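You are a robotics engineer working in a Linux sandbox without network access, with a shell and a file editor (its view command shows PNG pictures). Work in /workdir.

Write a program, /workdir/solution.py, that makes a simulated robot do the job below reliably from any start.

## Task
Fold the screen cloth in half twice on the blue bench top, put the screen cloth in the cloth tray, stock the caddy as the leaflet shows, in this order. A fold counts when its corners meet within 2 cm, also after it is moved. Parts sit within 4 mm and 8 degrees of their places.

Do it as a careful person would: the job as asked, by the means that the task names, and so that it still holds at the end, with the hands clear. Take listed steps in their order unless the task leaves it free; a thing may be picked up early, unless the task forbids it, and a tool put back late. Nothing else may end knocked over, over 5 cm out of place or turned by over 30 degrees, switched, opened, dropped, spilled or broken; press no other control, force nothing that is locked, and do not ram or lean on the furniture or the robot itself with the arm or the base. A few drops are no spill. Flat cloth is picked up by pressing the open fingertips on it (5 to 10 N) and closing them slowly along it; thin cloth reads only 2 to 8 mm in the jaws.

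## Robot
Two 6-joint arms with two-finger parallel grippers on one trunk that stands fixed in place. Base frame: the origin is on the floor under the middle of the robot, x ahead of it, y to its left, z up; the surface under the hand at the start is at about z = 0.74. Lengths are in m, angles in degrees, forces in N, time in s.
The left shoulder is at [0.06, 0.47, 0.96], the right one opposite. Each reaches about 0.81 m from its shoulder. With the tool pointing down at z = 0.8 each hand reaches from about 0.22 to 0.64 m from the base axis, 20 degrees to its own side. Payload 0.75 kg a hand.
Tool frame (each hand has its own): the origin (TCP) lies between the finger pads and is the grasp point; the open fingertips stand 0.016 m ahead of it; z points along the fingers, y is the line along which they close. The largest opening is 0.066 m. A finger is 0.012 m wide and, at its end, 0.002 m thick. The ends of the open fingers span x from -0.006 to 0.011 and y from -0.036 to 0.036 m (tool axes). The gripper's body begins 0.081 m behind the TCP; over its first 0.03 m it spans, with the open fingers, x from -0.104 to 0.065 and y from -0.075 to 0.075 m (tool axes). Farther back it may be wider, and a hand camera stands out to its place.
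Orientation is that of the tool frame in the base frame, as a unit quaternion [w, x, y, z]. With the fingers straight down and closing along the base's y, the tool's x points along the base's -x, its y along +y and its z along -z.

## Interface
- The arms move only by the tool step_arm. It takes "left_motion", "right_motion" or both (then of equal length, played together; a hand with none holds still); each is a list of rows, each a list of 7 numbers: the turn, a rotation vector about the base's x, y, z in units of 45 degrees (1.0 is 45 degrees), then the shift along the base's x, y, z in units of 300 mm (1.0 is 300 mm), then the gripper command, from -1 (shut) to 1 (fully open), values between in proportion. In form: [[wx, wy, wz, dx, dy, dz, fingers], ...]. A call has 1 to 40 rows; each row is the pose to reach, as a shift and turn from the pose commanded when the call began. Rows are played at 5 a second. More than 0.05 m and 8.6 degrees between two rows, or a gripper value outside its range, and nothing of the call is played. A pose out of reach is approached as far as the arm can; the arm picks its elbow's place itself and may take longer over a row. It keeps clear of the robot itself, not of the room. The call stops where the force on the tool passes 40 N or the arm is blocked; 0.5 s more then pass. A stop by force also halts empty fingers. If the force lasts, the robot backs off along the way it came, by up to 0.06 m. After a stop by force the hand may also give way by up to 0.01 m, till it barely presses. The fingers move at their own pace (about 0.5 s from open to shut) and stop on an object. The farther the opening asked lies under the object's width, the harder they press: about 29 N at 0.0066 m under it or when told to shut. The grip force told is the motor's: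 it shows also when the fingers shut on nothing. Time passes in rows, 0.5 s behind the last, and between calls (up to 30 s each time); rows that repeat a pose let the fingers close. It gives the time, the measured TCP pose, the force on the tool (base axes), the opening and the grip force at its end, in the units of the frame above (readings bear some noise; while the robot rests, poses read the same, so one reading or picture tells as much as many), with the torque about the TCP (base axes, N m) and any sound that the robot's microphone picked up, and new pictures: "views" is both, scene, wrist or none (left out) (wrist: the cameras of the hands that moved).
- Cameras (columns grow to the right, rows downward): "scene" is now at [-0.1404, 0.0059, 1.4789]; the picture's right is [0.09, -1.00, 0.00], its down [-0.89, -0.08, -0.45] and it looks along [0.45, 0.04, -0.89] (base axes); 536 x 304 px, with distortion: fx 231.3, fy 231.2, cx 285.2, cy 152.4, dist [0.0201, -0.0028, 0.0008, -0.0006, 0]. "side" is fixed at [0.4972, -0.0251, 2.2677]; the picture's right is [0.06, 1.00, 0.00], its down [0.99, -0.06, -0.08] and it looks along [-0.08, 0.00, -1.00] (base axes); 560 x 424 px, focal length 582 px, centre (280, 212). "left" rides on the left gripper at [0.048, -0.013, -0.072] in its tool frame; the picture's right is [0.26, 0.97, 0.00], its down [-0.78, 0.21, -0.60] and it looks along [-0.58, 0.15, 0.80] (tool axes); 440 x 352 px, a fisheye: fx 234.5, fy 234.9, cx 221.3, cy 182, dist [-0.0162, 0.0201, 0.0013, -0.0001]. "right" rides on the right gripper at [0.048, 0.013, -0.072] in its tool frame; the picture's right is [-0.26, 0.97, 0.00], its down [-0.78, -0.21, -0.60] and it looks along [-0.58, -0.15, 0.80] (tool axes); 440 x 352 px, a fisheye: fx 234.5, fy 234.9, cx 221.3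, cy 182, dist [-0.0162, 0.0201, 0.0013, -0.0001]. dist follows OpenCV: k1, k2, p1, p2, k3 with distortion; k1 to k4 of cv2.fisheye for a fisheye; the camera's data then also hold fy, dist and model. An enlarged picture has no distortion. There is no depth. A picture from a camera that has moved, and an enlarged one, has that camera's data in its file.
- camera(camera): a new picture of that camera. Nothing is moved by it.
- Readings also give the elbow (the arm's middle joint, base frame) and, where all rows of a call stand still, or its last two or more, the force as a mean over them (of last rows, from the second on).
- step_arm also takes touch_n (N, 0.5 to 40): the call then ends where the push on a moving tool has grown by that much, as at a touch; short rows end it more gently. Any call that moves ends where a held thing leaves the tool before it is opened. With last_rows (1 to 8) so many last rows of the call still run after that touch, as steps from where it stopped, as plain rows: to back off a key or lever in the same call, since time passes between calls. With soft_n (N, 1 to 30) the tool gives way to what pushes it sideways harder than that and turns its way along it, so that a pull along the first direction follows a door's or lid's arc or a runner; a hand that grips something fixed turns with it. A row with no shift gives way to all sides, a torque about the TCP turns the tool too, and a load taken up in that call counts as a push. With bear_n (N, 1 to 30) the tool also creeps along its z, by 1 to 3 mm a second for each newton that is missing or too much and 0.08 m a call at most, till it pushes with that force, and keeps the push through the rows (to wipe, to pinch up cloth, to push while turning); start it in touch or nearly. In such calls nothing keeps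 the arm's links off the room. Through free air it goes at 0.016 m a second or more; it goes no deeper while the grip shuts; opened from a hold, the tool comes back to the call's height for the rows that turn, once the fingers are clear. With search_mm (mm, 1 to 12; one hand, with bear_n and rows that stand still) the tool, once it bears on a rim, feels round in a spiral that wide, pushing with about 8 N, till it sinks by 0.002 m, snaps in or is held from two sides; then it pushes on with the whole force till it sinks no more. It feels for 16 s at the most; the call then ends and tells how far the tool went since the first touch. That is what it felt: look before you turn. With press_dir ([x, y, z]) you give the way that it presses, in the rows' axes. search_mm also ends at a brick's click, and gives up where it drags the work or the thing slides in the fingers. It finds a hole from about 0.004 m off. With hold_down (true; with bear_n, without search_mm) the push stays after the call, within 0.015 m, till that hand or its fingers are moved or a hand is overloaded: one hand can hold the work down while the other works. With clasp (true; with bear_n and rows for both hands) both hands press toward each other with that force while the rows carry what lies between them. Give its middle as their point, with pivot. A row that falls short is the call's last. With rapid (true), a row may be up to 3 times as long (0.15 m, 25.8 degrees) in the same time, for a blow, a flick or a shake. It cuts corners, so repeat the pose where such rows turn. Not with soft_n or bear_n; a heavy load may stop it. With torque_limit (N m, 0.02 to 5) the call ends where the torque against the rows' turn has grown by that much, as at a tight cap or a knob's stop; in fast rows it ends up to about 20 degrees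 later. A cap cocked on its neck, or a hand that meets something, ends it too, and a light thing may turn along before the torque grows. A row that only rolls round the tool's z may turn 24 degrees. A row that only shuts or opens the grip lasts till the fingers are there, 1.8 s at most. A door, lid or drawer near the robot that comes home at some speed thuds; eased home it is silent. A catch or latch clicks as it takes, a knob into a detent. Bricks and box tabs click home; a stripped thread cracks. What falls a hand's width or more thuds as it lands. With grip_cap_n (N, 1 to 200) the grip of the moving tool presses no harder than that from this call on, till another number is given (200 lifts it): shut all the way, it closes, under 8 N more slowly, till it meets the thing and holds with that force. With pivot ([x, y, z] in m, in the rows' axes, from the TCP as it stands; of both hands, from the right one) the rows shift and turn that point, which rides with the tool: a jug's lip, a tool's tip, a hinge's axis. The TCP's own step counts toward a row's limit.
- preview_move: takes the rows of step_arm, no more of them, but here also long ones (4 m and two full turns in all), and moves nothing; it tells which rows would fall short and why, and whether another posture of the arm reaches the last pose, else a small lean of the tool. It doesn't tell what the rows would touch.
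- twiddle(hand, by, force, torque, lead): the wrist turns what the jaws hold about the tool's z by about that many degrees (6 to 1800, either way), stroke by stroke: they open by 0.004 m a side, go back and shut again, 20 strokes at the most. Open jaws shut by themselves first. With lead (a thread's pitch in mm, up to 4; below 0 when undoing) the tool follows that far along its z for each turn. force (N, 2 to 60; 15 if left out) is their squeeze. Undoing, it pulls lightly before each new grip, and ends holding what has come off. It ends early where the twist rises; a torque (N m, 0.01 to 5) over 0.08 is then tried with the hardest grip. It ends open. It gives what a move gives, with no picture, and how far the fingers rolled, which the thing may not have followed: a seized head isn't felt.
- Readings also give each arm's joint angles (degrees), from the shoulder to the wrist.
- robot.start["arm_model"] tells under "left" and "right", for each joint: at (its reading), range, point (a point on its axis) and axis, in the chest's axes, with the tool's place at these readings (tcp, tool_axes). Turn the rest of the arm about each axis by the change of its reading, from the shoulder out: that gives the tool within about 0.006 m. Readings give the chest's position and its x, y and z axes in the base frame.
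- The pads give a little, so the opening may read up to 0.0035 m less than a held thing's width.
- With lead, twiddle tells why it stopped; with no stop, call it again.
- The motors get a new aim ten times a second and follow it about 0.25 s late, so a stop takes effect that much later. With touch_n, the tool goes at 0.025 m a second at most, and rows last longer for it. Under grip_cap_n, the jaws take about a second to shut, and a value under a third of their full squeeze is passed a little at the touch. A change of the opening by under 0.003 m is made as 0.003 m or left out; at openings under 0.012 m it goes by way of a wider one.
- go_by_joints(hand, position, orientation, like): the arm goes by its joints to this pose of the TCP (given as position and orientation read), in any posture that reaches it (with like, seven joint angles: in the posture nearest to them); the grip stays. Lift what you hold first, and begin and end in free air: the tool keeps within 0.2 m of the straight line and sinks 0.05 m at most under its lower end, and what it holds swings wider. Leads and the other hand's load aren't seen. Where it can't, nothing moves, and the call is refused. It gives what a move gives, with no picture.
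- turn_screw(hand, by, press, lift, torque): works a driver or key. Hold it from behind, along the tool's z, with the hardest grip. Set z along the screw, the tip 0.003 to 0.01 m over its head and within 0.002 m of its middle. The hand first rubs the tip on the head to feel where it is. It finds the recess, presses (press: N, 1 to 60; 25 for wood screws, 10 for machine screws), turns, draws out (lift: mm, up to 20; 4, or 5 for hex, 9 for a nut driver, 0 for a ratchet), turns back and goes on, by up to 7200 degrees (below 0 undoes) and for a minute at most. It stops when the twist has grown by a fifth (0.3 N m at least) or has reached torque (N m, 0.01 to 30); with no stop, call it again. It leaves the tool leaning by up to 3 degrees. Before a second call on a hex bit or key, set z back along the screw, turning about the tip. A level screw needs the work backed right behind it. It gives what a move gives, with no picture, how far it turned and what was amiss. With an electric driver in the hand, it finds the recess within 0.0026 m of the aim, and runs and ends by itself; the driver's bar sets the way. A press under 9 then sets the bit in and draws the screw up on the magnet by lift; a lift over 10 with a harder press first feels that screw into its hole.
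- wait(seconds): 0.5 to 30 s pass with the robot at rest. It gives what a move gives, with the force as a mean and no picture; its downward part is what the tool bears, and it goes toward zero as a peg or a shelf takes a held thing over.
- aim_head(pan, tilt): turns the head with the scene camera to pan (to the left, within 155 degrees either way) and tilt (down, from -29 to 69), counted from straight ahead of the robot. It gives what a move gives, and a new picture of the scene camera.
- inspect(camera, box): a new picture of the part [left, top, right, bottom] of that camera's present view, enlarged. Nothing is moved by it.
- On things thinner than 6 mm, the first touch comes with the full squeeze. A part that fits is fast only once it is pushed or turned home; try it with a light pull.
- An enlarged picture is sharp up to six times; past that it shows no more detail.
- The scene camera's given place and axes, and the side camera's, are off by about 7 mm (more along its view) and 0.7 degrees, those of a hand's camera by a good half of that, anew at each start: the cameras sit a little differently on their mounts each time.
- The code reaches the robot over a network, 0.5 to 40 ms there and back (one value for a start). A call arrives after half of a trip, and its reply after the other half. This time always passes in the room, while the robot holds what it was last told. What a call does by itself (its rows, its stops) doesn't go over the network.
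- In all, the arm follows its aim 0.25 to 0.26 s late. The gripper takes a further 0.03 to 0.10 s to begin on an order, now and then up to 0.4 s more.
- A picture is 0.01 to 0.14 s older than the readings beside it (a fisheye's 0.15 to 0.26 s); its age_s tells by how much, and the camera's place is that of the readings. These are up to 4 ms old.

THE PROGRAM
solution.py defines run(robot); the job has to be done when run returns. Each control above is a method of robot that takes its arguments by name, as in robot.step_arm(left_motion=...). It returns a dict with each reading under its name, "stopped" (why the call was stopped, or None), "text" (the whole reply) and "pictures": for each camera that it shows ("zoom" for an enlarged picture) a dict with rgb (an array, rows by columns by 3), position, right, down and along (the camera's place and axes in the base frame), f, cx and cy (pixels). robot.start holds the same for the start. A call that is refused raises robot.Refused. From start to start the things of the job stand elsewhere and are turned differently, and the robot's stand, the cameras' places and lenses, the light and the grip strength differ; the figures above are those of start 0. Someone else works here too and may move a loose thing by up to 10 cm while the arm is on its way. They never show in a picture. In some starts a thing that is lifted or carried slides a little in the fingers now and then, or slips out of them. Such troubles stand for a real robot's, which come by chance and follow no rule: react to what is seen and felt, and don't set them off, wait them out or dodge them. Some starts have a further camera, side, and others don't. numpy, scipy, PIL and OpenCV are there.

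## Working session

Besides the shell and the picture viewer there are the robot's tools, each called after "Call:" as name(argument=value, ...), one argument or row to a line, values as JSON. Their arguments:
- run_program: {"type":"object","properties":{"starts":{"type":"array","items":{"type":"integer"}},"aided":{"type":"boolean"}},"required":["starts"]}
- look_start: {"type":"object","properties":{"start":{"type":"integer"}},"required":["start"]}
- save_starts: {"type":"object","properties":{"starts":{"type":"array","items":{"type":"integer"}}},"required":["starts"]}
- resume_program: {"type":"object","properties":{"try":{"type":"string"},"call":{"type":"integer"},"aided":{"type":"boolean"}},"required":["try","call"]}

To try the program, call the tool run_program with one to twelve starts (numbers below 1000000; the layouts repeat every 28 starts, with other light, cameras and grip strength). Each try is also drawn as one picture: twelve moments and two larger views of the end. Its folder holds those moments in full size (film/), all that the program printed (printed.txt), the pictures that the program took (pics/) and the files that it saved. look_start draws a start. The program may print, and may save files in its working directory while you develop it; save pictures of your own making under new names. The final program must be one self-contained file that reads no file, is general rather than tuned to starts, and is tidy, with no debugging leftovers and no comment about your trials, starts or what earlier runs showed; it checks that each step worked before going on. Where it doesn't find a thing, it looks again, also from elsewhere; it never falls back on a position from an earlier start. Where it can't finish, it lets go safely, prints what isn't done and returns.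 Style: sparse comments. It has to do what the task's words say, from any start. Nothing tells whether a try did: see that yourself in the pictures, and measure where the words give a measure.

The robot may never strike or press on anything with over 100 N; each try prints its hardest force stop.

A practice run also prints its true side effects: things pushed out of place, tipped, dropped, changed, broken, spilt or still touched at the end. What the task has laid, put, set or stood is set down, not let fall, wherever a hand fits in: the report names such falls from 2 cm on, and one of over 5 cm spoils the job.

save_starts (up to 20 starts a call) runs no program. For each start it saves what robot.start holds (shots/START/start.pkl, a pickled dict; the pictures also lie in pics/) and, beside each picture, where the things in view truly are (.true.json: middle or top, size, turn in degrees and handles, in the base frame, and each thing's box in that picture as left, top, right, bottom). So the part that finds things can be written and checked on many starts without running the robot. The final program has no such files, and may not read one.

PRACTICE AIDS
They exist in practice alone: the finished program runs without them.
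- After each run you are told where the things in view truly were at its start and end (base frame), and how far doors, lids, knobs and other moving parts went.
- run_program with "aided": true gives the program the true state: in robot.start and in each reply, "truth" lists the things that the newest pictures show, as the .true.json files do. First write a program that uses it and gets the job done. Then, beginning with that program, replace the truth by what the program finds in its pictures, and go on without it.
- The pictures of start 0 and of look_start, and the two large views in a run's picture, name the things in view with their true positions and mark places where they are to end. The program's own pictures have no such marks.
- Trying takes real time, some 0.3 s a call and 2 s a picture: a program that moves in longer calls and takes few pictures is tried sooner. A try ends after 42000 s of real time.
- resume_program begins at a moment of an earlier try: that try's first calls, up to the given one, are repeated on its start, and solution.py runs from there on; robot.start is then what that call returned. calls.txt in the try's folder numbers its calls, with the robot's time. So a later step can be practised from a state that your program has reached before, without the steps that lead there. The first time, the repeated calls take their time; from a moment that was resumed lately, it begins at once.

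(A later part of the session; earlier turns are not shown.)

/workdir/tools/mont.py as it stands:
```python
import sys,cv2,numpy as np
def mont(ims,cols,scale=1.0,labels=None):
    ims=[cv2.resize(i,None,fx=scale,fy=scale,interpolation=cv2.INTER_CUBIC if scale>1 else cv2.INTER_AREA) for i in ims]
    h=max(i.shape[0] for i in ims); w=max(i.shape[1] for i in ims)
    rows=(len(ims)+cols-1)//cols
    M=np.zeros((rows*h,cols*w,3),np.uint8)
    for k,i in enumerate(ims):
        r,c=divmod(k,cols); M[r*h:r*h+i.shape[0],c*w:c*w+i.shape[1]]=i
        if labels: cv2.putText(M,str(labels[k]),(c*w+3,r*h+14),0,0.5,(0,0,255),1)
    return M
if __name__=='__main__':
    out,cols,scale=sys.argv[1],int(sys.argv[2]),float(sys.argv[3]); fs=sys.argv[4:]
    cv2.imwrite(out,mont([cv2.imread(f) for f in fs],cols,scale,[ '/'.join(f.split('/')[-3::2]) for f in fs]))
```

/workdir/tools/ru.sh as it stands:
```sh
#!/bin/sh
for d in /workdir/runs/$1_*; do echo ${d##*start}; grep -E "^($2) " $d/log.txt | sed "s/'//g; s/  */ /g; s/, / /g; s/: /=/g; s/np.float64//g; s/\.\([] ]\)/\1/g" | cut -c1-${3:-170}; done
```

Call:
run_program(
  starts=[29,31,37,47,54,55,38,43,30,35,45,40],
  aided=true,
)

```text
start 29: the program ran to its end; ended at 192 s after 104 calls; force stops 0; side effects: none; picture: runs/030_start29/film.png
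truly, at the start (base frame, m): screen cloth middle [0.454, 0.068, 0.741], its own corners [[0.282, 0.191, 0.741], [0.33, -0.103, 0.741], [0.624, -0.05, 0.742], [0.576, 0.234, 0.741]], 100% lying open; blue bench top top [0.585, 0.025, 0.74], turned -90.0 degrees; cloth tray inside top [0.435, 0.36, 0.744], turned -90.0 degrees; cleaning caddy middle [0.59, -0.249, 0.754], turned -90.0 degrees; solvent bottle middle [0.393, -0.485, 0.793], turned -72.0 degrees; screen spray middle [0.276, -0.143, 0.794], turned -8.0 degrees; finger cot tube middle [0.443, -0.179, 0.775], turned 6.0 degrees; air blower middle [0.414, -0.249, 0.794], turned -133.0 degrees; swab tube middle [0.472, -0.348, 0.783], turned 159.0 degrees; lens brush middle [0.32, -0.318, 0.78], turned 58.0 degrees; inspection torch middle [0.305, -0.407, 0.782], turned 4.0 degrees; sticker tub middle [0.323, -0.252, 0.769], turned -159.0 degrees; cloth tray middle [0.435, 0.36, 0.752], turned -90.0 degrees; leaflet middle [0.777, -0.223, 0.873], turned -90.0 degrees
truly, at the end (base frame, m): screen cloth middle [0.441, 0.341, 0.751], its own corners [[0.513, 0.41, 0.745], [0.508, 0.4, 0.769], [0.499, 0.412, 0.768], [0.511, 0.412, 0.746]], 26% lying open; blue bench top top [0.585, 0.025, 0.74], turned -90.0 degrees; cloth tray inside top [0.435, 0.36, 0.744], turned -90.0 degrees; cleaning caddy middle [0.59, -0.249, 0.754], turned -90.0 degrees; solvent bottle middle [0.393, -0.485, 0.793], turned -72.0 degrees; screen spray middle [0.276, -0.143, 0.794], turned -8.0 degrees; finger cot tube middle [0.443, -0.179, 0.775], turned 6.0 degrees; air blower middle [0.414, -0.249, 0.794], turned -133.0 degrees; swab tube middle [0.472, -0.348, 0.783], turned 159.0 degrees; lens brush middle [0.32, -0.318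, 0.78], turned 58.0 degrees; inspection torch middle [0.305, -0.407, 0.782], turned 4.0 degrees; sticker tub middle [0.323, -0.252, 0.769], turned -159.0 degrees; cloth tray middle [0.435, 0.36, 0.752], turned -90.0 degrees; box of nitrile gloves middle [0.845, 0.495, 0.773], turned -88.0 degrees; pack of surface wipes middle [0.855, 0.225, 0.766], turned -93.0 degrees; red lead middle [0.392, -0.915, 0.742]

start 31: the program ran to its end; ended at 175 s after 95 calls; force stops 0; side effects: none; picture: runs/030_start31/film.png
truly, at the start (base frame, m): screen cloth middle [0.457, 0.018, 0.741], its own corners [[0.303, 0.163, 0.741], [0.311, -0.135, 0.741], [0.61, -0.122, 0.742], [0.6, 0.167, 0.741]], 100% lying open; blue bench top top [0.585, -0.025, 0.74], turned -90.0 degrees; cloth tray inside top [0.435, 0.31, 0.744], turned -90.0 degrees; cleaning caddy middle [0.546, -0.325, 0.754], turned -91.0 degrees; solvent bottle middle [0.39, -0.497, 0.793], turned -140.0 degrees; screen spray middle [0.364, -0.224, 0.794], turned -172.0 degrees; finger cot tube middle [0.261, -0.328, 0.775], turned -76.0 degrees; air blower middle [0.297, -0.207, 0.794], turned 120.0 degrees; swab tube middle [0.43, -0.283, 0.783], turned -7.0 degrees; lens brush middle [0.446, -0.42, 0.78], turned -14.0 degrees; inspection torch middle [0.323, -0.293, 0.782], turned -31.0 degrees; sticker tub middle [0.348, -0.408, 0.769], turned 25.0 degrees; cloth tray middle [0.435, 0.31, 0.752], turned -90.0 degrees
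truly, at the end (base frame, m): screen cloth middle [0.446, 0.299, 0.751], its own corners [[0.502, 0.372, 0.745], [0.5, 0.356, 0.773], [0.511, 0.367, 0.765], [0.516, 0.367, 0.745]], 24% lying open; blue bench top top [0.585, -0.025, 0.74], turned -90.0 degrees; cloth tray inside top [0.435, 0.31, 0.744], turned -90.0 degrees; cleaning caddy middle [0.546, -0.325, 0.754], turned -91.0 degrees; solvent bottle middle [0.39, -0.497, 0.793], turned -140.0 degrees; screen spray middle [0.364, -0.224, 0.794], turned -172.0 degrees; finger cot tube middle [0.261, -0.328, 0.775], turned -76.0 degrees; air blower middle [0.297, -0.207, 0.794], turned 120.0 degrees; swab tube middle [0.43, -0.283, 0.783], turned -7.0 degrees; lens brush middle [0.446, -0.42, 0.78], turned -14.0 degrees; inspection torch middle [0.323, -0.293, 0.782], turned -31.0 degrees; sticker tub middle [0.348, -0.408, 0.769], turned 25.0 degrees; cloth tray middle [0.435, 0.31, 0.752], turned -90.0 degrees; box of nitrile gloves middle [0.845, 0.445, 0.773], turned -88.0 degrees; pack of surface wipes middle [0.855, 0.175, 0.766], turned -93.0 degrees

start 37: the program ran to its end; ended at 183 s after 97 calls; force stops 0; side effects: none; picture: runs/030_start37/film.png
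truly, at the start (base frame, m): screen cloth middle [0.484, 0.059, 0.741], its own corners [[0.342, 0.216, 0.741], [0.327, -0.082, 0.741], [0.625, -0.092, 0.742], [0.638, 0.196, 0.741]], 100% lying open; blue bench top top [0.585, 0.025, 0.74], turned -90.0 degrees; cloth tray inside top [0.435, 0.36, 0.744], turned -90.0 degrees; cleaning caddy middle [0.507, -0.409, 0.754], turned -89.0 degrees; solvent bottle middle [0.352, -0.357, 0.793], turned -1.0 degrees; screen spray middle [0.339, -0.222, 0.794], turned 50.0 degrees; finger cot tube middle [0.291, -0.343, 0.775], turned -10.0 degrees; air blower middle [0.602, -0.226, 0.794], turned 103.0 degrees; swab tube middle [0.274, -0.485, 0.783], turned -42.0 degrees; lens brush middle [0.284, -0.113, 0.78], turned 97.0 degrees; inspection torch middle [0.351, -0.512, 0.782], turned 6.0 degrees; sticker tub middle [0.36, -0.142, 0.769], turned -89.0 degrees; leaflet middle [0.771, -0.227, 0.873], turned -97.0 degrees
truly, at the end (base frame, m): screen cloth middle [0.445, 0.346, 0.749], its own corners [[0.499, 0.42, 0.745], [0.501, 0.416, 0.761], [0.492, 0.437, 0.745], [0.508, 0.422, 0.745]], 27% lying open; blue bench top top [0.585, 0.025, 0.74], turned -90.0 degrees; cloth tray inside top [0.435, 0.36, 0.744], turned -90.0 degrees; cleaning caddy middle [0.507, -0.409, 0.754], turned -89.0 degrees; solvent bottle middle [0.352, -0.357, 0.793], turned -1.0 degrees; screen spray middle [0.339, -0.222, 0.794], turned 50.0 degrees; finger cot tube middle [0.291, -0.343, 0.775], turned -10.0 degrees; air blower middle [0.602, -0.226, 0.794], turned 103.0 degrees; swab tube middle [0.274, -0.485, 0.783], turned -42.0 degrees; lens brush middle [0.284, -0.113, 0.78], turned 97.0 degrees; inspection torch middle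 [0.351, -0.512, 0.782], turned 6.0 degrees; sticker tub middle [0.36, -0.142, 0.769], turned -89.0 degrees; cloth tray middle [0.435, 0.36, 0.752], turned -90.0 degrees; box of nitrile gloves middle [0.845, 0.495, 0.773], turned -88.0 degrees; pack of surface wipes middle [0.855, 0.225, 0.766], turned -93.0 degrees; red lead middle [0.392, -0.915, 0.742]

start 47: the program ran to its end; ended at 195 s after 104 calls; force stops 0; side effects: none; picture: runs/030_start47/film.png
truly, at the start (base frame, m): screen cloth middle [0.407, 0.12, 0.741], its own corners [[0.243, 0.253, 0.741], [0.273, -0.043, 0.741], [0.57, -0.008, 0.742], [0.539, 0.279, 0.741]], 100% lying open; blue bench top top [0.585, 0.075, 0.74], turned -90.0 degrees; cloth tray inside top [0.435, 0.41, 0.744], turned -90.0 degrees; cleaning caddy middle [0.554, -0.308, 0.754], turned -65.0 degrees; solvent bottle middle [0.398, -0.307, 0.793], turned 50.0 degrees; screen spray middle [0.264, -0.337, 0.794], turned -171.0 degrees; finger cot tube middle [0.329, -0.388, 0.775], turned 166.0 degrees; air blower middle [0.293, -0.264, 0.794], turned 148.0 degrees; swab tube middle [0.291, -0.1, 0.783], turned -156.0 degrees; lens brush middle [0.447, -0.135, 0.78], turned -152.0 degrees; inspection torch middle [0.368, -0.442, 0.782], turned 43.0 degrees; sticker tub middle [0.385, -0.114, 0.769], turned -142.0 degrees; cloth tray middle [0.435, 0.41, 0.752], turned -90.0 degrees
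truly, at the end (base frame, m): screen cloth middle [0.443, 0.388, 0.749], its own corners [[0.497, 0.46, 0.745], [0.505, 0.451, 0.765], [0.498, 0.474, 0.748], [0.506, 0.463, 0.746]], 27% lying open; blue bench top top [0.585, 0.075, 0.74], turned -90.0 degrees; cloth tray inside top [0.435, 0.41, 0.744], turned -90.0 degrees; cleaning caddy middle [0.554, -0.308, 0.754], turned -65.0 degrees; solvent bottle middle [0.398, -0.307, 0.793], turned 50.0 degrees; screen spray middle [0.264, -0.337, 0.794], turned -171.0 degrees; finger cot tube middle [0.329, -0.388, 0.775], turned 166.0 degrees; air blower middle [0.293, -0.264, 0.794], turned 148.0 degrees; swab tube middle [0.291, -0.1, 0.783], turned -156.0 degrees; lens brush middle [0.447, -0.135, 0.78], turned -152.0 degrees; inspection torch middle [0.368, -0.442, 0.782], turned 43.0 degrees; sticker tub middle [0.385, -0.114, 0.769], turned -142.0 degrees; cloth tray middle [0.435, 0.41, 0.752], turned -90.0 degrees; box of nitrile gloves middle [0.845, 0.545, 0.773], turned -88.0 degrees; red lead middle [0.392, -0.865, 0.742]; pack of surface wipes middle [0.855, 0.275, 0.766], turned -93.0 degrees

start 54: the program ran to its end; ended at 178 s after 100 calls; force stops 0; side effects: none; picture: runs/030_start54/film.png
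truly, at the start (base frame, m): screen cloth middle [0.482, 0.06, 0.741], its own corners [[0.323, 0.198, 0.741], [0.343, -0.098, 0.741], [0.64, -0.073, 0.742], [0.619, 0.214, 0.741]], 100% lying open; blue bench top top [0.635, 0.025, 0.74], turned -90.0 degrees; cloth tray inside top [0.485, 0.36, 0.744], turned -90.0 degrees; cleaning caddy middle [0.604, -0.38, 0.754], turned 75.0 degrees; solvent bottle middle [0.412, -0.305, 0.793], turned 83.0 degrees; screen spray middle [0.472, -0.381, 0.794], turned 127.0 degrees; finger cot tube middle [0.458, -0.194, 0.775], turned 31.0 degrees; air blower middle [0.422, -0.475, 0.794], turned -167.0 degrees; swab tube middle [0.301, -0.421, 0.783], turned -62.0 degrees; lens brush middle [0.645, -0.109, 0.78], turned 153.0 degrees; inspection torch middle [0.476, -0.254, 0.782], turned -149.0 degrees; sticker tub middle [0.372, -0.154, 0.769], turned 71.0 degrees; cloth tray middle [0.485, 0.36, 0.752], turned -90.0 degrees
truly, at the end (base frame, m): screen cloth middle [0.489, 0.35, 0.75], its own corners [[0.552, 0.419, 0.745], [0.552, 0.416, 0.753], [0.544, 0.433, 0.745], [0.562, 0.418, 0.745]], 27% lying open; blue bench top top [0.635, 0.025, 0.74], turned -90.0 degrees; cloth tray inside top [0.485, 0.36, 0.744], turned -90.0 degrees; cleaning caddy middle [0.604, -0.38, 0.754], turned 75.0 degrees; solvent bottle middle [0.412, -0.305, 0.793], turned 83.0 degrees; screen spray middle [0.472, -0.381, 0.794], turned 127.0 degrees; finger cot tube middle [0.458, -0.194, 0.775], turned 31.0 degrees; air blower middle [0.422, -0.475, 0.794], turned -167.0 degrees; swab tube middle [0.301, -0.421, 0.783], turned -62.0 degrees; lens brush middle [0.645, -0.109, 0.78], turned 153.0 degrees; inspection torch middle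 [0.476, -0.254, 0.782], turned -149.0 degrees; sticker tub middle [0.372, -0.154, 0.769], turned 71.0 degrees; cloth tray middle [0.485, 0.36, 0.752], turned -90.0 degrees; box of nitrile gloves middle [0.895, 0.495, 0.773], turned -88.0 degrees; pack of surface wipes middle [0.905, 0.225, 0.766], turned -93.0 degrees

start 55: the program ran to its end; ended at 194 s after 105 calls; force stops 0; side effects: none; picture: runs/030_start55/film.png
truly, at the start (base frame, m): screen cloth middle [0.394, 0.067, 0.741], its own corners [[0.219, 0.186, 0.741], [0.274, -0.107, 0.741], [0.567, -0.047, 0.742], [0.512, 0.236, 0.741]], 100% lying open; blue bench top top [0.535, 0.025, 0.74], turned -90.0 degrees; cloth tray inside top [0.385, 0.36, 0.744], turned -90.0 degrees; cleaning caddy middle [0.486, -0.272, 0.754], turned -84.0 degrees; solvent bottle middle [0.353, -0.366, 0.793], turned -72.0 degrees; screen spray middle [0.224, -0.494, 0.794], turned -83.0 degrees; finger cot tube middle [0.303, -0.444, 0.775], turned 75.0 degrees; air blower middle [0.4, -0.517, 0.794], turned 96.0 degrees; swab tube middle [0.355, -0.255, 0.783], turned -151.0 degrees; lens brush middle [0.351, -0.315, 0.78], turned 90.0 degrees; inspection torch middle [0.328, -0.171, 0.782], turned 86.0 degrees; sticker tub middle [0.22, -0.246, 0.769], turned -54.0 degrees; leaflet middle [0.713, -0.184, 0.873], turned -84.0 degrees; cloth tray middle [0.385, 0.36, 0.752], turned -90.0 degrees
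truly, at the end (base frame, m): screen cloth middle [0.393, 0.345, 0.75], its own corners [[0.45, 0.413, 0.745], [0.455, 0.411, 0.758], [0.445, 0.433, 0.745], [0.457, 0.415, 0.746]], 26% lying open; blue bench top top [0.535, 0.025, 0.74], turned -90.0 degrees; cloth tray inside top [0.385, 0.36, 0.744], turned -90.0 degrees; cleaning caddy middle [0.486, -0.272, 0.754], turned -84.0 degrees; solvent bottle middle [0.353, -0.366, 0.793], turned -72.0 degrees; screen spray middle [0.224, -0.494, 0.794], turned -83.0 degrees; finger cot tube middle [0.303, -0.444, 0.775], turned 75.0 degrees; air blower middle [0.4, -0.517, 0.794], turned 96.0 degrees; swab tube middle [0.355, -0.255, 0.783], turned -151.0 degrees; lens brush middle [0.351, -0.315, 0.78], turned 90.0 degrees; inspection torch middle [0.328, -0.171, 0.782], turned 86.0 degrees; sticker tub middle [0.22, -0.246, 0.769], turned -54.0 degrees; cloth tray middle [0.385, 0.36, 0.752], turned -90.0 degrees; box of nitrile gloves middle [0.795, 0.495, 0.773], turned -88.0 degrees; pack of surface wipes middle [0.805, 0.225, 0.766], turned -93.0 degrees; red lead middle [0.342, -0.915, 0.742]

start 38: the program ran to its end; ended at 188 s after 99 calls; force stops 0; side effects: none; picture: runs/030_start38/film.png
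truly, at the start (base frame, m): screen cloth middle [0.427, 0.119, 0.741], its own corners [[0.254, 0.241, 0.741], [0.304, -0.053, 0.741], [0.598, 0.002, 0.742], [0.547, 0.286, 0.741]], 100% lying open; blue bench top top [0.585, 0.075, 0.74], turned -90.0 degrees; cloth tray inside top [0.435, 0.41, 0.744], turned -90.0 degrees; cleaning caddy middle [0.546, -0.3, 0.754], turned 111.0 degrees; solvent bottle middle [0.306, -0.212, 0.793], turned 126.0 degrees; screen spray middle [0.442, -0.128, 0.794], turned 157.0 degrees; finger cot tube middle [0.386, -0.201, 0.775], turned 99.0 degrees; air blower middle [0.305, -0.397, 0.794], turned 1.0 degrees; swab tube middle [0.361, -0.3, 0.783], turned -80.0 degrees; lens brush middle [0.324, -0.114, 0.78], turned -101.0 degrees; inspection torch middle [0.319, -0.469, 0.782], turned -78.0 degrees; sticker tub middle [0.269, -0.044, 0.769], turned -130.0 degrees
truly, at the end (base frame, m): screen cloth middle [0.44, 0.385, 0.751], its own corners [[0.461, 0.422, 0.746], [0.501, 0.442, 0.781], [0.499, 0.465, 0.758], [0.515, 0.444, 0.745]], 26% lying open; blue bench top top [0.585, 0.075, 0.74], turned -90.0 degrees; cloth tray inside top [0.435, 0.41, 0.744], turned -90.0 degrees; cleaning caddy middle [0.546, -0.3, 0.754], turned 111.0 degrees; solvent bottle middle [0.306, -0.212, 0.793], turned 126.0 degrees; screen spray middle [0.442, -0.128, 0.794], turned 157.0 degrees; finger cot tube middle [0.386, -0.201, 0.775], turned 99.0 degrees; air blower middle [0.305, -0.397, 0.794], turned 1.0 degrees; swab tube middle [0.361, -0.3, 0.783], turned -80.0 degrees; lens brush middle [0.324, -0.114, 0.78], turned -101.0 degrees; inspection torch middle [0.319, -0.469, 0.782], turned -78.0 degrees; sticker tub middle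 [0.269, -0.044, 0.769], turned -130.0 degrees; cloth tray middle [0.435, 0.41, 0.752], turned -90.0 degrees; red lead middle [0.392, -0.865, 0.742]; box of nitrile gloves middle [0.845, 0.545, 0.773], turned -88.0 degrees; pack of surface wipes middle [0.855, 0.275, 0.766], turned -93.0 degrees

start 43: the program ran to its end; ended at 177 s after 91 calls; force stops 0; side effects: cs tray was pushed out of place; picture: runs/030_start43/film.png
truly, at the start (base frame, m): screen cloth middle [0.467, 0.057, 0.741], its own corners [[0.309, 0.198, 0.741], [0.325, -0.099, 0.741], [0.623, -0.078, 0.742], [0.606, 0.21, 0.741]], 100% lying open; blue bench top top [0.585, 0.025, 0.74], turned -90.0 degrees; cloth tray inside top [0.435, 0.36, 0.744], turned -90.0 degrees; cleaning caddy middle [0.585, -0.282, 0.754], turned -89.0 degrees; solvent bottle middle [0.546, -0.467, 0.793], turned 120.0 degrees; screen spray middle [0.347, -0.14, 0.794], turned -118.0 degrees; finger cot tube middle [0.433, -0.196, 0.775], turned -109.0 degrees; air blower middle [0.339, -0.456, 0.794], turned -77.0 degrees; swab tube middle [0.383, -0.323, 0.783], turned 75.0 degrees; lens brush middle [0.282, -0.281, 0.78], turned -89.0 degrees; inspection torch middle [0.331, -0.317, 0.782], turned 164.0 degrees; sticker tub middle [0.282, -0.205, 0.769], turned 43.0 degrees
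truly, at the end (base frame, m): screen cloth middle [0.412, 0.26, 0.746], its own corners [[0.462, 0.185, 0.741], [0.501, 0.374, 0.761], [0.49, 0.376, 0.745], [0.471, 0.189, 0.742]], 40% lying open; blue bench top top [0.585, 0.025, 0.74], turned -90.0 degrees; cloth tray inside top [0.461, 0.487, 0.744], turned -90.0 degrees; cleaning caddy middle [0.585, -0.282, 0.754], turned -89.0 degrees; solvent bottle middle [0.546, -0.467, 0.793], turned 120.0 degrees; screen spray middle [0.347, -0.14, 0.794], turned -118.0 degrees; finger cot tube middle [0.433, -0.196, 0.775], turned -109.0 degrees; air blower middle [0.339, -0.456, 0.794], turned -77.0 degrees; swab tube middle [0.383, -0.323, 0.783], turned 75.0 degrees; lens brush middle [0.282, -0.281, 0.78], turned -89.0 degrees; inspection torch middle [0.331, -0.317, 0.782], turned 164.0 degrees; sticker tub middle [0.282, -0.205, 0.769], turned 43.0 degrees; cloth tray middle [0.461, 0.487, 0.752], turned -90.0 degrees; pack of surface wipes middle [0.855, 0.225, 0.766], turned -93.0 degrees; red lead middle [0.392, -0.915, 0.742]

start 30: the program ran to its end; ended at 178 s after 92 calls; force stops 0; side effects: cs tray was pushed out of place; picture: runs/030_start30/film.png
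truly, at the start (base frame, m): screen cloth middle [0.481, -0.008, 0.741], its own corners [[0.313, 0.12, 0.741], [0.352, -0.175, 0.741], [0.647, -0.131, 0.742], [0.608, 0.155, 0.741]], 100% lying open; blue bench top top [0.585, -0.025, 0.74], turned -90.0 degrees; cloth tray inside top [0.435, 0.31, 0.744], turned -90.0 degrees; cleaning caddy middle [0.577, -0.279, 0.754], turned -90.0 degrees; solvent bottle middle [0.414, -0.362, 0.793], turned -158.0 degrees; screen spray middle [0.302, -0.279, 0.794], turned 130.0 degrees; finger cot tube middle [0.563, -0.492, 0.775], turned -1.0 degrees; air blower middle [0.291, -0.413, 0.794], turned 99.0 degrees; swab tube middle [0.467, -0.485, 0.783], turned -121.0 degrees; lens brush middle [0.429, -0.276, 0.78], turned -69.0 degrees; inspection torch middle [0.362, -0.579, 0.782], turned 43.0 degrees; sticker tub middle [0.374, -0.206, 0.769], turned -63.0 degrees; cloth tray middle [0.435, 0.31, 0.752], turned -90.0 degrees
truly, at the end (base frame, m): screen cloth middle [0.4, 0.223, 0.747], its own corners [[0.436, 0.153, 0.741], [0.5, 0.313, 0.776], [0.508, 0.315, 0.764], [0.442, 0.155, 0.742]], 38% lying open; blue bench top top [0.585, -0.025, 0.74], turned -90.0 degrees; cloth tray inside top [0.491, 0.435, 0.744], turned -92.0 degrees; cleaning caddy middle [0.577, -0.279, 0.754], turned -90.0 degrees; solvent bottle middle [0.414, -0.362, 0.793], turned -158.0 degrees; screen spray middle [0.302, -0.279, 0.794], turned 130.0 degrees; finger cot tube middle [0.563, -0.492, 0.775], turned -1.0 degrees; air blower middle [0.291, -0.413, 0.794], turned 99.0 degrees; swab tube middle [0.467, -0.485, 0.783], turned -121.0 degrees; lens brush middle [0.429, -0.276, 0.78], turned -69.0 degrees; inspection torch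 middle [0.362, -0.579, 0.782], turned 43.0 degrees; sticker tub middle [0.374, -0.206, 0.769], turned -63.0 degrees; cloth tray middle [0.491, 0.435, 0.752], turned -92.0 degrees; pack of surface wipes middle [0.855, 0.175, 0.766], turned -93.0 degrees

start 35: the program ran to its end; ended at 192 s after 100 calls; force stops 1, the hardest at 40 N; side effects: none; picture: runs/030_start35/film.png
truly, at the start (base frame, m): screen cloth middle [0.418, 0.014, 0.741], its own corners [[0.25, 0.142, 0.741], [0.289, -0.153, 0.741], [0.584, -0.109, 0.742], [0.545, 0.177, 0.741]], 100% lying open; blue bench top top [0.535, -0.025, 0.74], turned -90.0 degrees; cloth tray inside top [0.385, 0.31, 0.744], turned -90.0 degrees; cleaning caddy middle [0.491, -0.402, 0.754], turned -100.0 degrees; solvent bottle middle [0.251, -0.336, 0.793], turned -157.0 degrees; screen spray middle [0.341, -0.402, 0.794], turned 72.0 degrees; finger cot tube middle [0.331, -0.223, 0.775], turned -139.0 degrees; air blower middle [0.351, -0.326, 0.794], turned -103.0 degrees; swab tube middle [0.206, -0.4, 0.783], turned 161.0 degrees; lens brush middle [0.498, -0.223, 0.78], turned -71.0 degrees; inspection torch middle [0.243, -0.488, 0.782], turned -122.0 degrees; sticker tub middle [0.27, -0.187, 0.769], turned 3.0 degrees; cloth tray middle [0.385, 0.31, 0.752], turned -90.0 degrees
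truly, at the end (base frame, m): screen cloth middle [0.377, 0.217, 0.752], its own corners [[0.442, 0.15, 0.741], [0.437, 0.331, 0.76], [0.453, 0.355, 0.751], [0.446, 0.148, 0.741]], 37% lying open; blue bench top top [0.535, -0.025, 0.74], turned -90.0 degrees; cloth tray inside top [0.38, 0.265, 0.744], turned -93.0 degrees; cleaning caddy middle [0.491, -0.402, 0.754], turned -100.0 degrees; solvent bottle middle [0.251, -0.336, 0.793], turned -157.0 degrees; screen spray middle [0.341, -0.402, 0.794], turned 72.0 degrees; finger cot tube middle [0.331, -0.223, 0.775], turned -139.0 degrees; air blower middle [0.351, -0.326, 0.794], turned -103.0 degrees; swab tube middle [0.206, -0.4, 0.783], turned 161.0 degrees; lens brush middle [0.498, -0.223, 0.78], turned -71.0 degrees; inspection torch middle [0.243, -0.488, 0.782], turned -122.0 degrees; sticker tub middle [0.27, -0.187, 0.769], turned 3.0 degrees; cloth tray middle [0.38, 0.265, 0.752], turned -93.0 degrees; pack of surface wipes middle [0.805, 0.175, 0.766], turned -93.0 degrees

start 45: the program ran to its end; ended at 175 s after 96 calls; force stops 0; side effects: none; picture: runs/030_start45/film.png
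truly, at the start (base frame, m): screen cloth middle [0.397, 0.068, 0.741], its own corners [[0.251, 0.221, 0.741], [0.243, -0.077, 0.741], [0.542, -0.08, 0.742], [0.548, 0.209, 0.741]], 100% lying open; blue bench top top [0.535, 0.025, 0.74], turned -90.0 degrees; cloth tray inside top [0.385, 0.36, 0.744], turned -90.0 degrees; cleaning caddy middle [0.518, -0.411, 0.754], turned -89.0 degrees; solvent bottle middle [0.387, -0.519, 0.793], turned 156.0 degrees; screen spray middle [0.293, -0.296, 0.794], turned 68.0 degrees; finger cot tube middle [0.39, -0.396, 0.775], turned -9.0 degrees; air blower middle [0.233, -0.199, 0.794], turned 111.0 degrees; swab tube middle [0.442, -0.143, 0.783], turned 63.0 degrees; lens brush middle [0.293, -0.406, 0.78], turned -78.0 degrees; inspection torch middle [0.352, -0.225, 0.782], turned -46.0 degrees; sticker tub middle [0.233, -0.339, 0.769], turned -1.0 degrees; cloth tray middle [0.385, 0.36, 0.752], turned -90.0 degrees
truly, at the end (base frame, m): screen cloth middle [0.383, 0.338, 0.752], its own corners [[0.409, 0.336, 0.745], [0.453, 0.37, 0.778], [0.463, 0.4, 0.745], [0.467, 0.384, 0.745]], 25% lying open; blue bench top top [0.535, 0.025, 0.74], turned -90.0 degrees; cloth tray inside top [0.385, 0.36, 0.744], turned -90.0 degrees; cleaning caddy middle [0.518, -0.411, 0.754], turned -89.0 degrees; solvent bottle middle [0.387, -0.519, 0.793], turned 156.0 degrees; screen spray middle [0.293, -0.296, 0.794], turned 68.0 degrees; finger cot tube middle [0.39, -0.396, 0.775], turned -9.0 degrees; air blower middle [0.233, -0.199, 0.794], turned 111.0 degrees; swab tube middle [0.442, -0.143, 0.783], turned 63.0 degrees; lens brush middle [0.293, -0.406, 0.78], turned -78.0 degrees; inspection torch middle [0.352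, -0.225, 0.782], turned -46.0 degrees; sticker tub middle [0.233, -0.339, 0.769], turned -1.0 degrees; cloth tray middle [0.385, 0.36, 0.752], turned -90.0 degrees; pack of surface wipes middle [0.805, 0.225, 0.766], turned -93.0 degrees; box of nitrile gloves middle [0.795, 0.495, 0.773], turned -88.0 degrees; red lead middle [0.342, -0.915, 0.742]

start 40: the program crashed; ended at 39 s after 21 calls; force stops 0; side effects: none; picture: runs/030_start40/film.png
truly, at the start (base frame, m): screen cloth middle [0.349, 0.152, 0.741], its own corners [[0.192, 0.293, 0.741], [0.207, -0.004, 0.741], [0.505, 0.016, 0.742], [0.488, 0.304, 0.741]], 100% lying open; blue bench top top [0.535, 0.125, 0.74], turned -90.0 degrees; cloth tray inside top [0.385, 0.46, 0.744], turned -90.0 degrees; cleaning caddy middle [0.508, -0.132, 0.754], turned -95.0 degrees; solvent bottle middle [0.233, -0.319, 0.793], turned -108.0 degrees; screen spray middle [0.429, -0.371, 0.794], turned -19.0 degrees; finger cot tube middle [0.327, -0.307, 0.775], turned -68.0 degrees; air blower middle [0.236, -0.238, 0.794], turned 32.0 degrees; swab tube middle [0.372, -0.219, 0.783], turned -176.0 degrees; lens brush middle [0.336, -0.16, 0.78], turned -105.0 degrees; inspection torch middle [0.222, -0.15, 0.782], turned -155.0 degrees; sticker tub middle [0.344, -0.044, 0.769], turned -70.0 degrees; leaflet middle [0.711, -0.136, 0.873], turned -91.0 degrees; cloth tray middle [0.385, 0.46, 0.752], turned -90.0 degrees
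truly, at the end (base frame, m): screen cloth middle [0.349, 0.152, 0.741], its own corners [[0.192, 0.293, 0.741], [0.207, -0.004, 0.741], [0.505, 0.016, 0.742], [0.488, 0.304, 0.741]], 100% lying open; blue bench top top [0.535, 0.125, 0.74], turned -90.0 degrees; cloth tray inside top [0.385, 0.46, 0.744], turned -90.0 degrees; cleaning caddy middle [0.508, -0.132, 0.754], turned -95.0 degrees; solvent bottle middle [0.233, -0.319, 0.793], turned -108.0 degrees; screen spray middle [0.429, -0.371, 0.794], turned -19.0 degrees; finger cot tube middle [0.327, -0.307, 0.775], turned -68.0 degrees; air blower middle [0.236, -0.238, 0.794], turned 32.0 degrees; swab tube middle [0.372, -0.219, 0.783], turned -176.0 degrees; lens brush middle [0.336, -0.16, 0.78], turned -105.0 degrees; inspection torch middle [0.222, -0.15, 0.782], turned -155.0 degrees; sticker tub middle [0.344, -0.044, 0.769], turned -70.0 degrees; cloth tray middle [0.385, 0.46, 0.752], turned -90.0 degrees; red lead middle [0.342, -0.815, 0.742]; red power plug middle [0.49, -0.78, 0.745], turned -90.0 degrees; red usb plug middle [0.488, -0.85, 0.744], turned -90.0 degrees
Traceback (most recent call last):
  File "solution.py", line 925, in run
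    rig,C,D=begin(robot); S,edge=true_solids(rig.robot.T,D); F=Frame(C.mean(0),bearing(C[0]+C[3]-C[1]-C[2]))
            ~~~~~^^^^^^^
  File "solution.py", line 913, in begin
    rig=Rig(Spy(robot)); scene,C=prepare(rig); T0=tc(rig)[:,:2]
                                 ~~~~~~~^^^^^
  File "solution.py", line 892, in prepare
    log('corner err',np.array([C[norm(C-t).argmin()]-t for t in T]).ravel()*1000)
                                      ~^~
TypeError: unsupported operand type(s) for -: 'NoneType' and 'float'
```

```bash
cd /workdir; tools/ru.sh 030 'T|STOP|SHORT' 130;  grep -h -m1 -E '  miss' runs/030_*/log.txt | sed 's/  */ /g; s/\.\([0-9]\)[0-9]*/.\1/g'
```

```text
29
T f1 [-5 -5] [-2 -4]
T skew 12 [-3 -6] [-1 -4]
T f2 0.07 0.006 0.0034 0.003 (-5 -6 0) (-11 12 3) (-32 10 8) max 35 top 38
T tight 28 (-5 -6 0) (-4 12 3) (-22 9 9) max 26 top 26
T tray 0.07 0.0 0.0068 0.0065 (2 2 5) (2 14 27) (-10 5 28) max 27 top 40
30
SHORT call 36 out of reach approached as far as the arm can=row 5 (row 5=the arm would meet the robots body; short by 0.003 m and 
T f1 [-5 -8] [-2 -4]
T skew 12 [ 8 -5] [ 10 -16]
T f2 0.05 0.018 0.0039 0.0037 (3 -6 1) (29 5 3) (11 17 28) max 37 top 50
T tray 0.07 0.005 0.0099 0.0051 (2 -6 1) (162 -72 23) (160 -64 35) max 179 top 60
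31
T f1 [-11 -8] [-9 -3]
T f2 0.05 0.006 0.0051 0.0046 (-15 -11 1) (-36 12 40) (-42 11 35) max 56 top 43
T tight 38 (-15 -12 1) (-10 4 15) (-29 12 30) max 43 top 44
T tray 0.07 0.005 0.0088 0.0073 (-5 -14 4) (-5 -9 24) (-16 2 32) max 34 top 39
35
SHORT call 36 out of reach approached as far as the arm can=row 5 (row 5=the arm would meet the robots body; short by 0.003 m and 
T f1 [-3 -6] [-1 -8]
T skew 10 [ 3 -7] [ 5 -11]
T f2 0.05 0.012 0.0035 0.0031 (0 -7 2) (16 6 1) (-22 19 20) max 44 top 43
T tight 18 (-1 -8 2) (18 7 2) (-12 19 20) max 37 top 50
STOP call 88 stopped in row 3 (left hand)=the force on the tool passed its limit at 40 N (the readings are from after the stop); t
T tray 0.07 0.005 0.002 0.002 (-2 -4 0) (205 -11 10) (181 5 19) max 207 top 35
37
T f1 [-5 -6] [-1 -3]
T f2 0.05 0.012 0.0037 0.0033 (-7 -8 0) (11 10 0) (-18 9 17) max 33 top 44
T tight 14 (-7 -8 0) (14 12 0) (-14 7 17) max 33 top 47
T tray 0.05 0.005 0.0076 0.0073 (2 -9 4) (17 7 4) (-4 -2 20) max 28 top 25
38
T f1 [-6 -8] [-5 -5]
T f2 0.05 0.018 0.0034 0.0032 (-10 -11 0) (9 14 4) (-21 13 19) max 34 top 31
T tight 17 (-10 -12 0) (11 13 4) (-17 10 20) max 32 top 27
T tray 0.07 0.0 0.0036 0.0036 (22 -54 4) (43 -38 17) (20 -40 40) max 59 top 41
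40
43
T f1 [ -6 -10] [-4 -3]
T skew 13 [ -2 -11] [-0 -2]
T f2 0.07 0.006 0.0065 0.0037 (-8 -11 0) (22 22 0) (5 20 7) max 44 top 40
T tray 0.07 0.005 0.0085 0.0061 (4 -9 1) (191 -28 4) (189 -39 20) max 194 top 39
45
T f1 [-4 -4] [-0 -2]
T f2 0.05 0.012 0.0033 0.003 (-6 -5 1) (6 13 6) (-24 12 21) max 34 top 32
T tight 20 (-6 -5 0) (7 11 6) (-18 11 22) max 31 top 32
T tray 0.07 0.0 0.0041 0.0037 (48 -58 4) (64 -54 4) (34 -44 37) max 84 top 39
47
T f1 [-3 -6] [-2 -3]
T skew 10 [ 1 -5] [ 3 -5]
T f2 0.05 0.006 0.0032 0.003 (-5 -7 0) (5 8 4) (-28 11 21) max 38 top 45
T tight 24 (-4 -7 0) (13 9 1) (-16 10 21) max 35 top 34
T tray 0.07 0.0 0.0062 0.0035 (3 -9 5) (14 -1 7) (-9 -8 24) max 29 top 27
54
STOP call 33 stopped in row 5 (right hand)=the held thing left the tool; the commanded pose is now the measured one
T f1 [-5 -8] [-5 -2]
T f2 0.07 0.012 0.0033 0.0033 (-9 -9 0) (6 8 0) (-14 10 9) max 22 top 39
T tight 10 (-9 -9 0) (7 9 0) (-9 9 10) max 24 top 37
T tray 0.07 0.005 0.0059 0.0056 (-1 -10 4) (14 8 4) (-3 0 12) max 23 top 33
55
T f1 [-3 -6] [-2 -6]
T skew 10 [-1 -6] [ 0 -5]
T f2 0.05 0.006 0.0032 0.0032 (-6 -8 0) (2 10 2) (-28 9 17) max 33 top 37
T tight 24 (-6 -8 0) (10 10 4) (-16 6 16) max 30 top 45
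T tray 0.07 0.0 0.0065 0.0047 (2 -7 5) (20 5 4) (-2 -5 17) max 27 top 39
 miss [ 0.1 1.8 -8.7] [-0.2 1.7 -8.9]
 miss [-2.4 0.1 -9.0] [-0.0 -2.3 -8.5]
 miss [-0.1 -1.6 -8.9] [-1.1 -1.2 -8.9]
 miss [ 0.8 0.5 -7.9] [ -0.9 -1.0 -10.0]
 miss [-0.1 0.7 -8.3] [ 2.9 0.9 -9.7]
 miss [ -1.5 -0.0 -10.1] [-0.0 -0.0 -8.9]
 miss [-0.2 0.3 -9.1] [ 0.7 -0.1 -9.1]
 miss [ -0.3 -0.2 -10.1] [-1.4 -0.6 -7.6]
 miss [ 0.4 0.6 -9.0] [-1.0 -0.7 -8.3]
 miss [-0.2 0.0 -7.9] [ 0.4 0.5 -8.6]
 miss [ 0.3 -0.8 -7.8] [-1.2 -0.6 -9.4]
```

```bash
cd /workdir
python3 tools/mont.py /tmp/m.png 3 1 runs/030_start{37,54,47}/s_{g,g0w,g1w}.png
```

```text
(no output)
```

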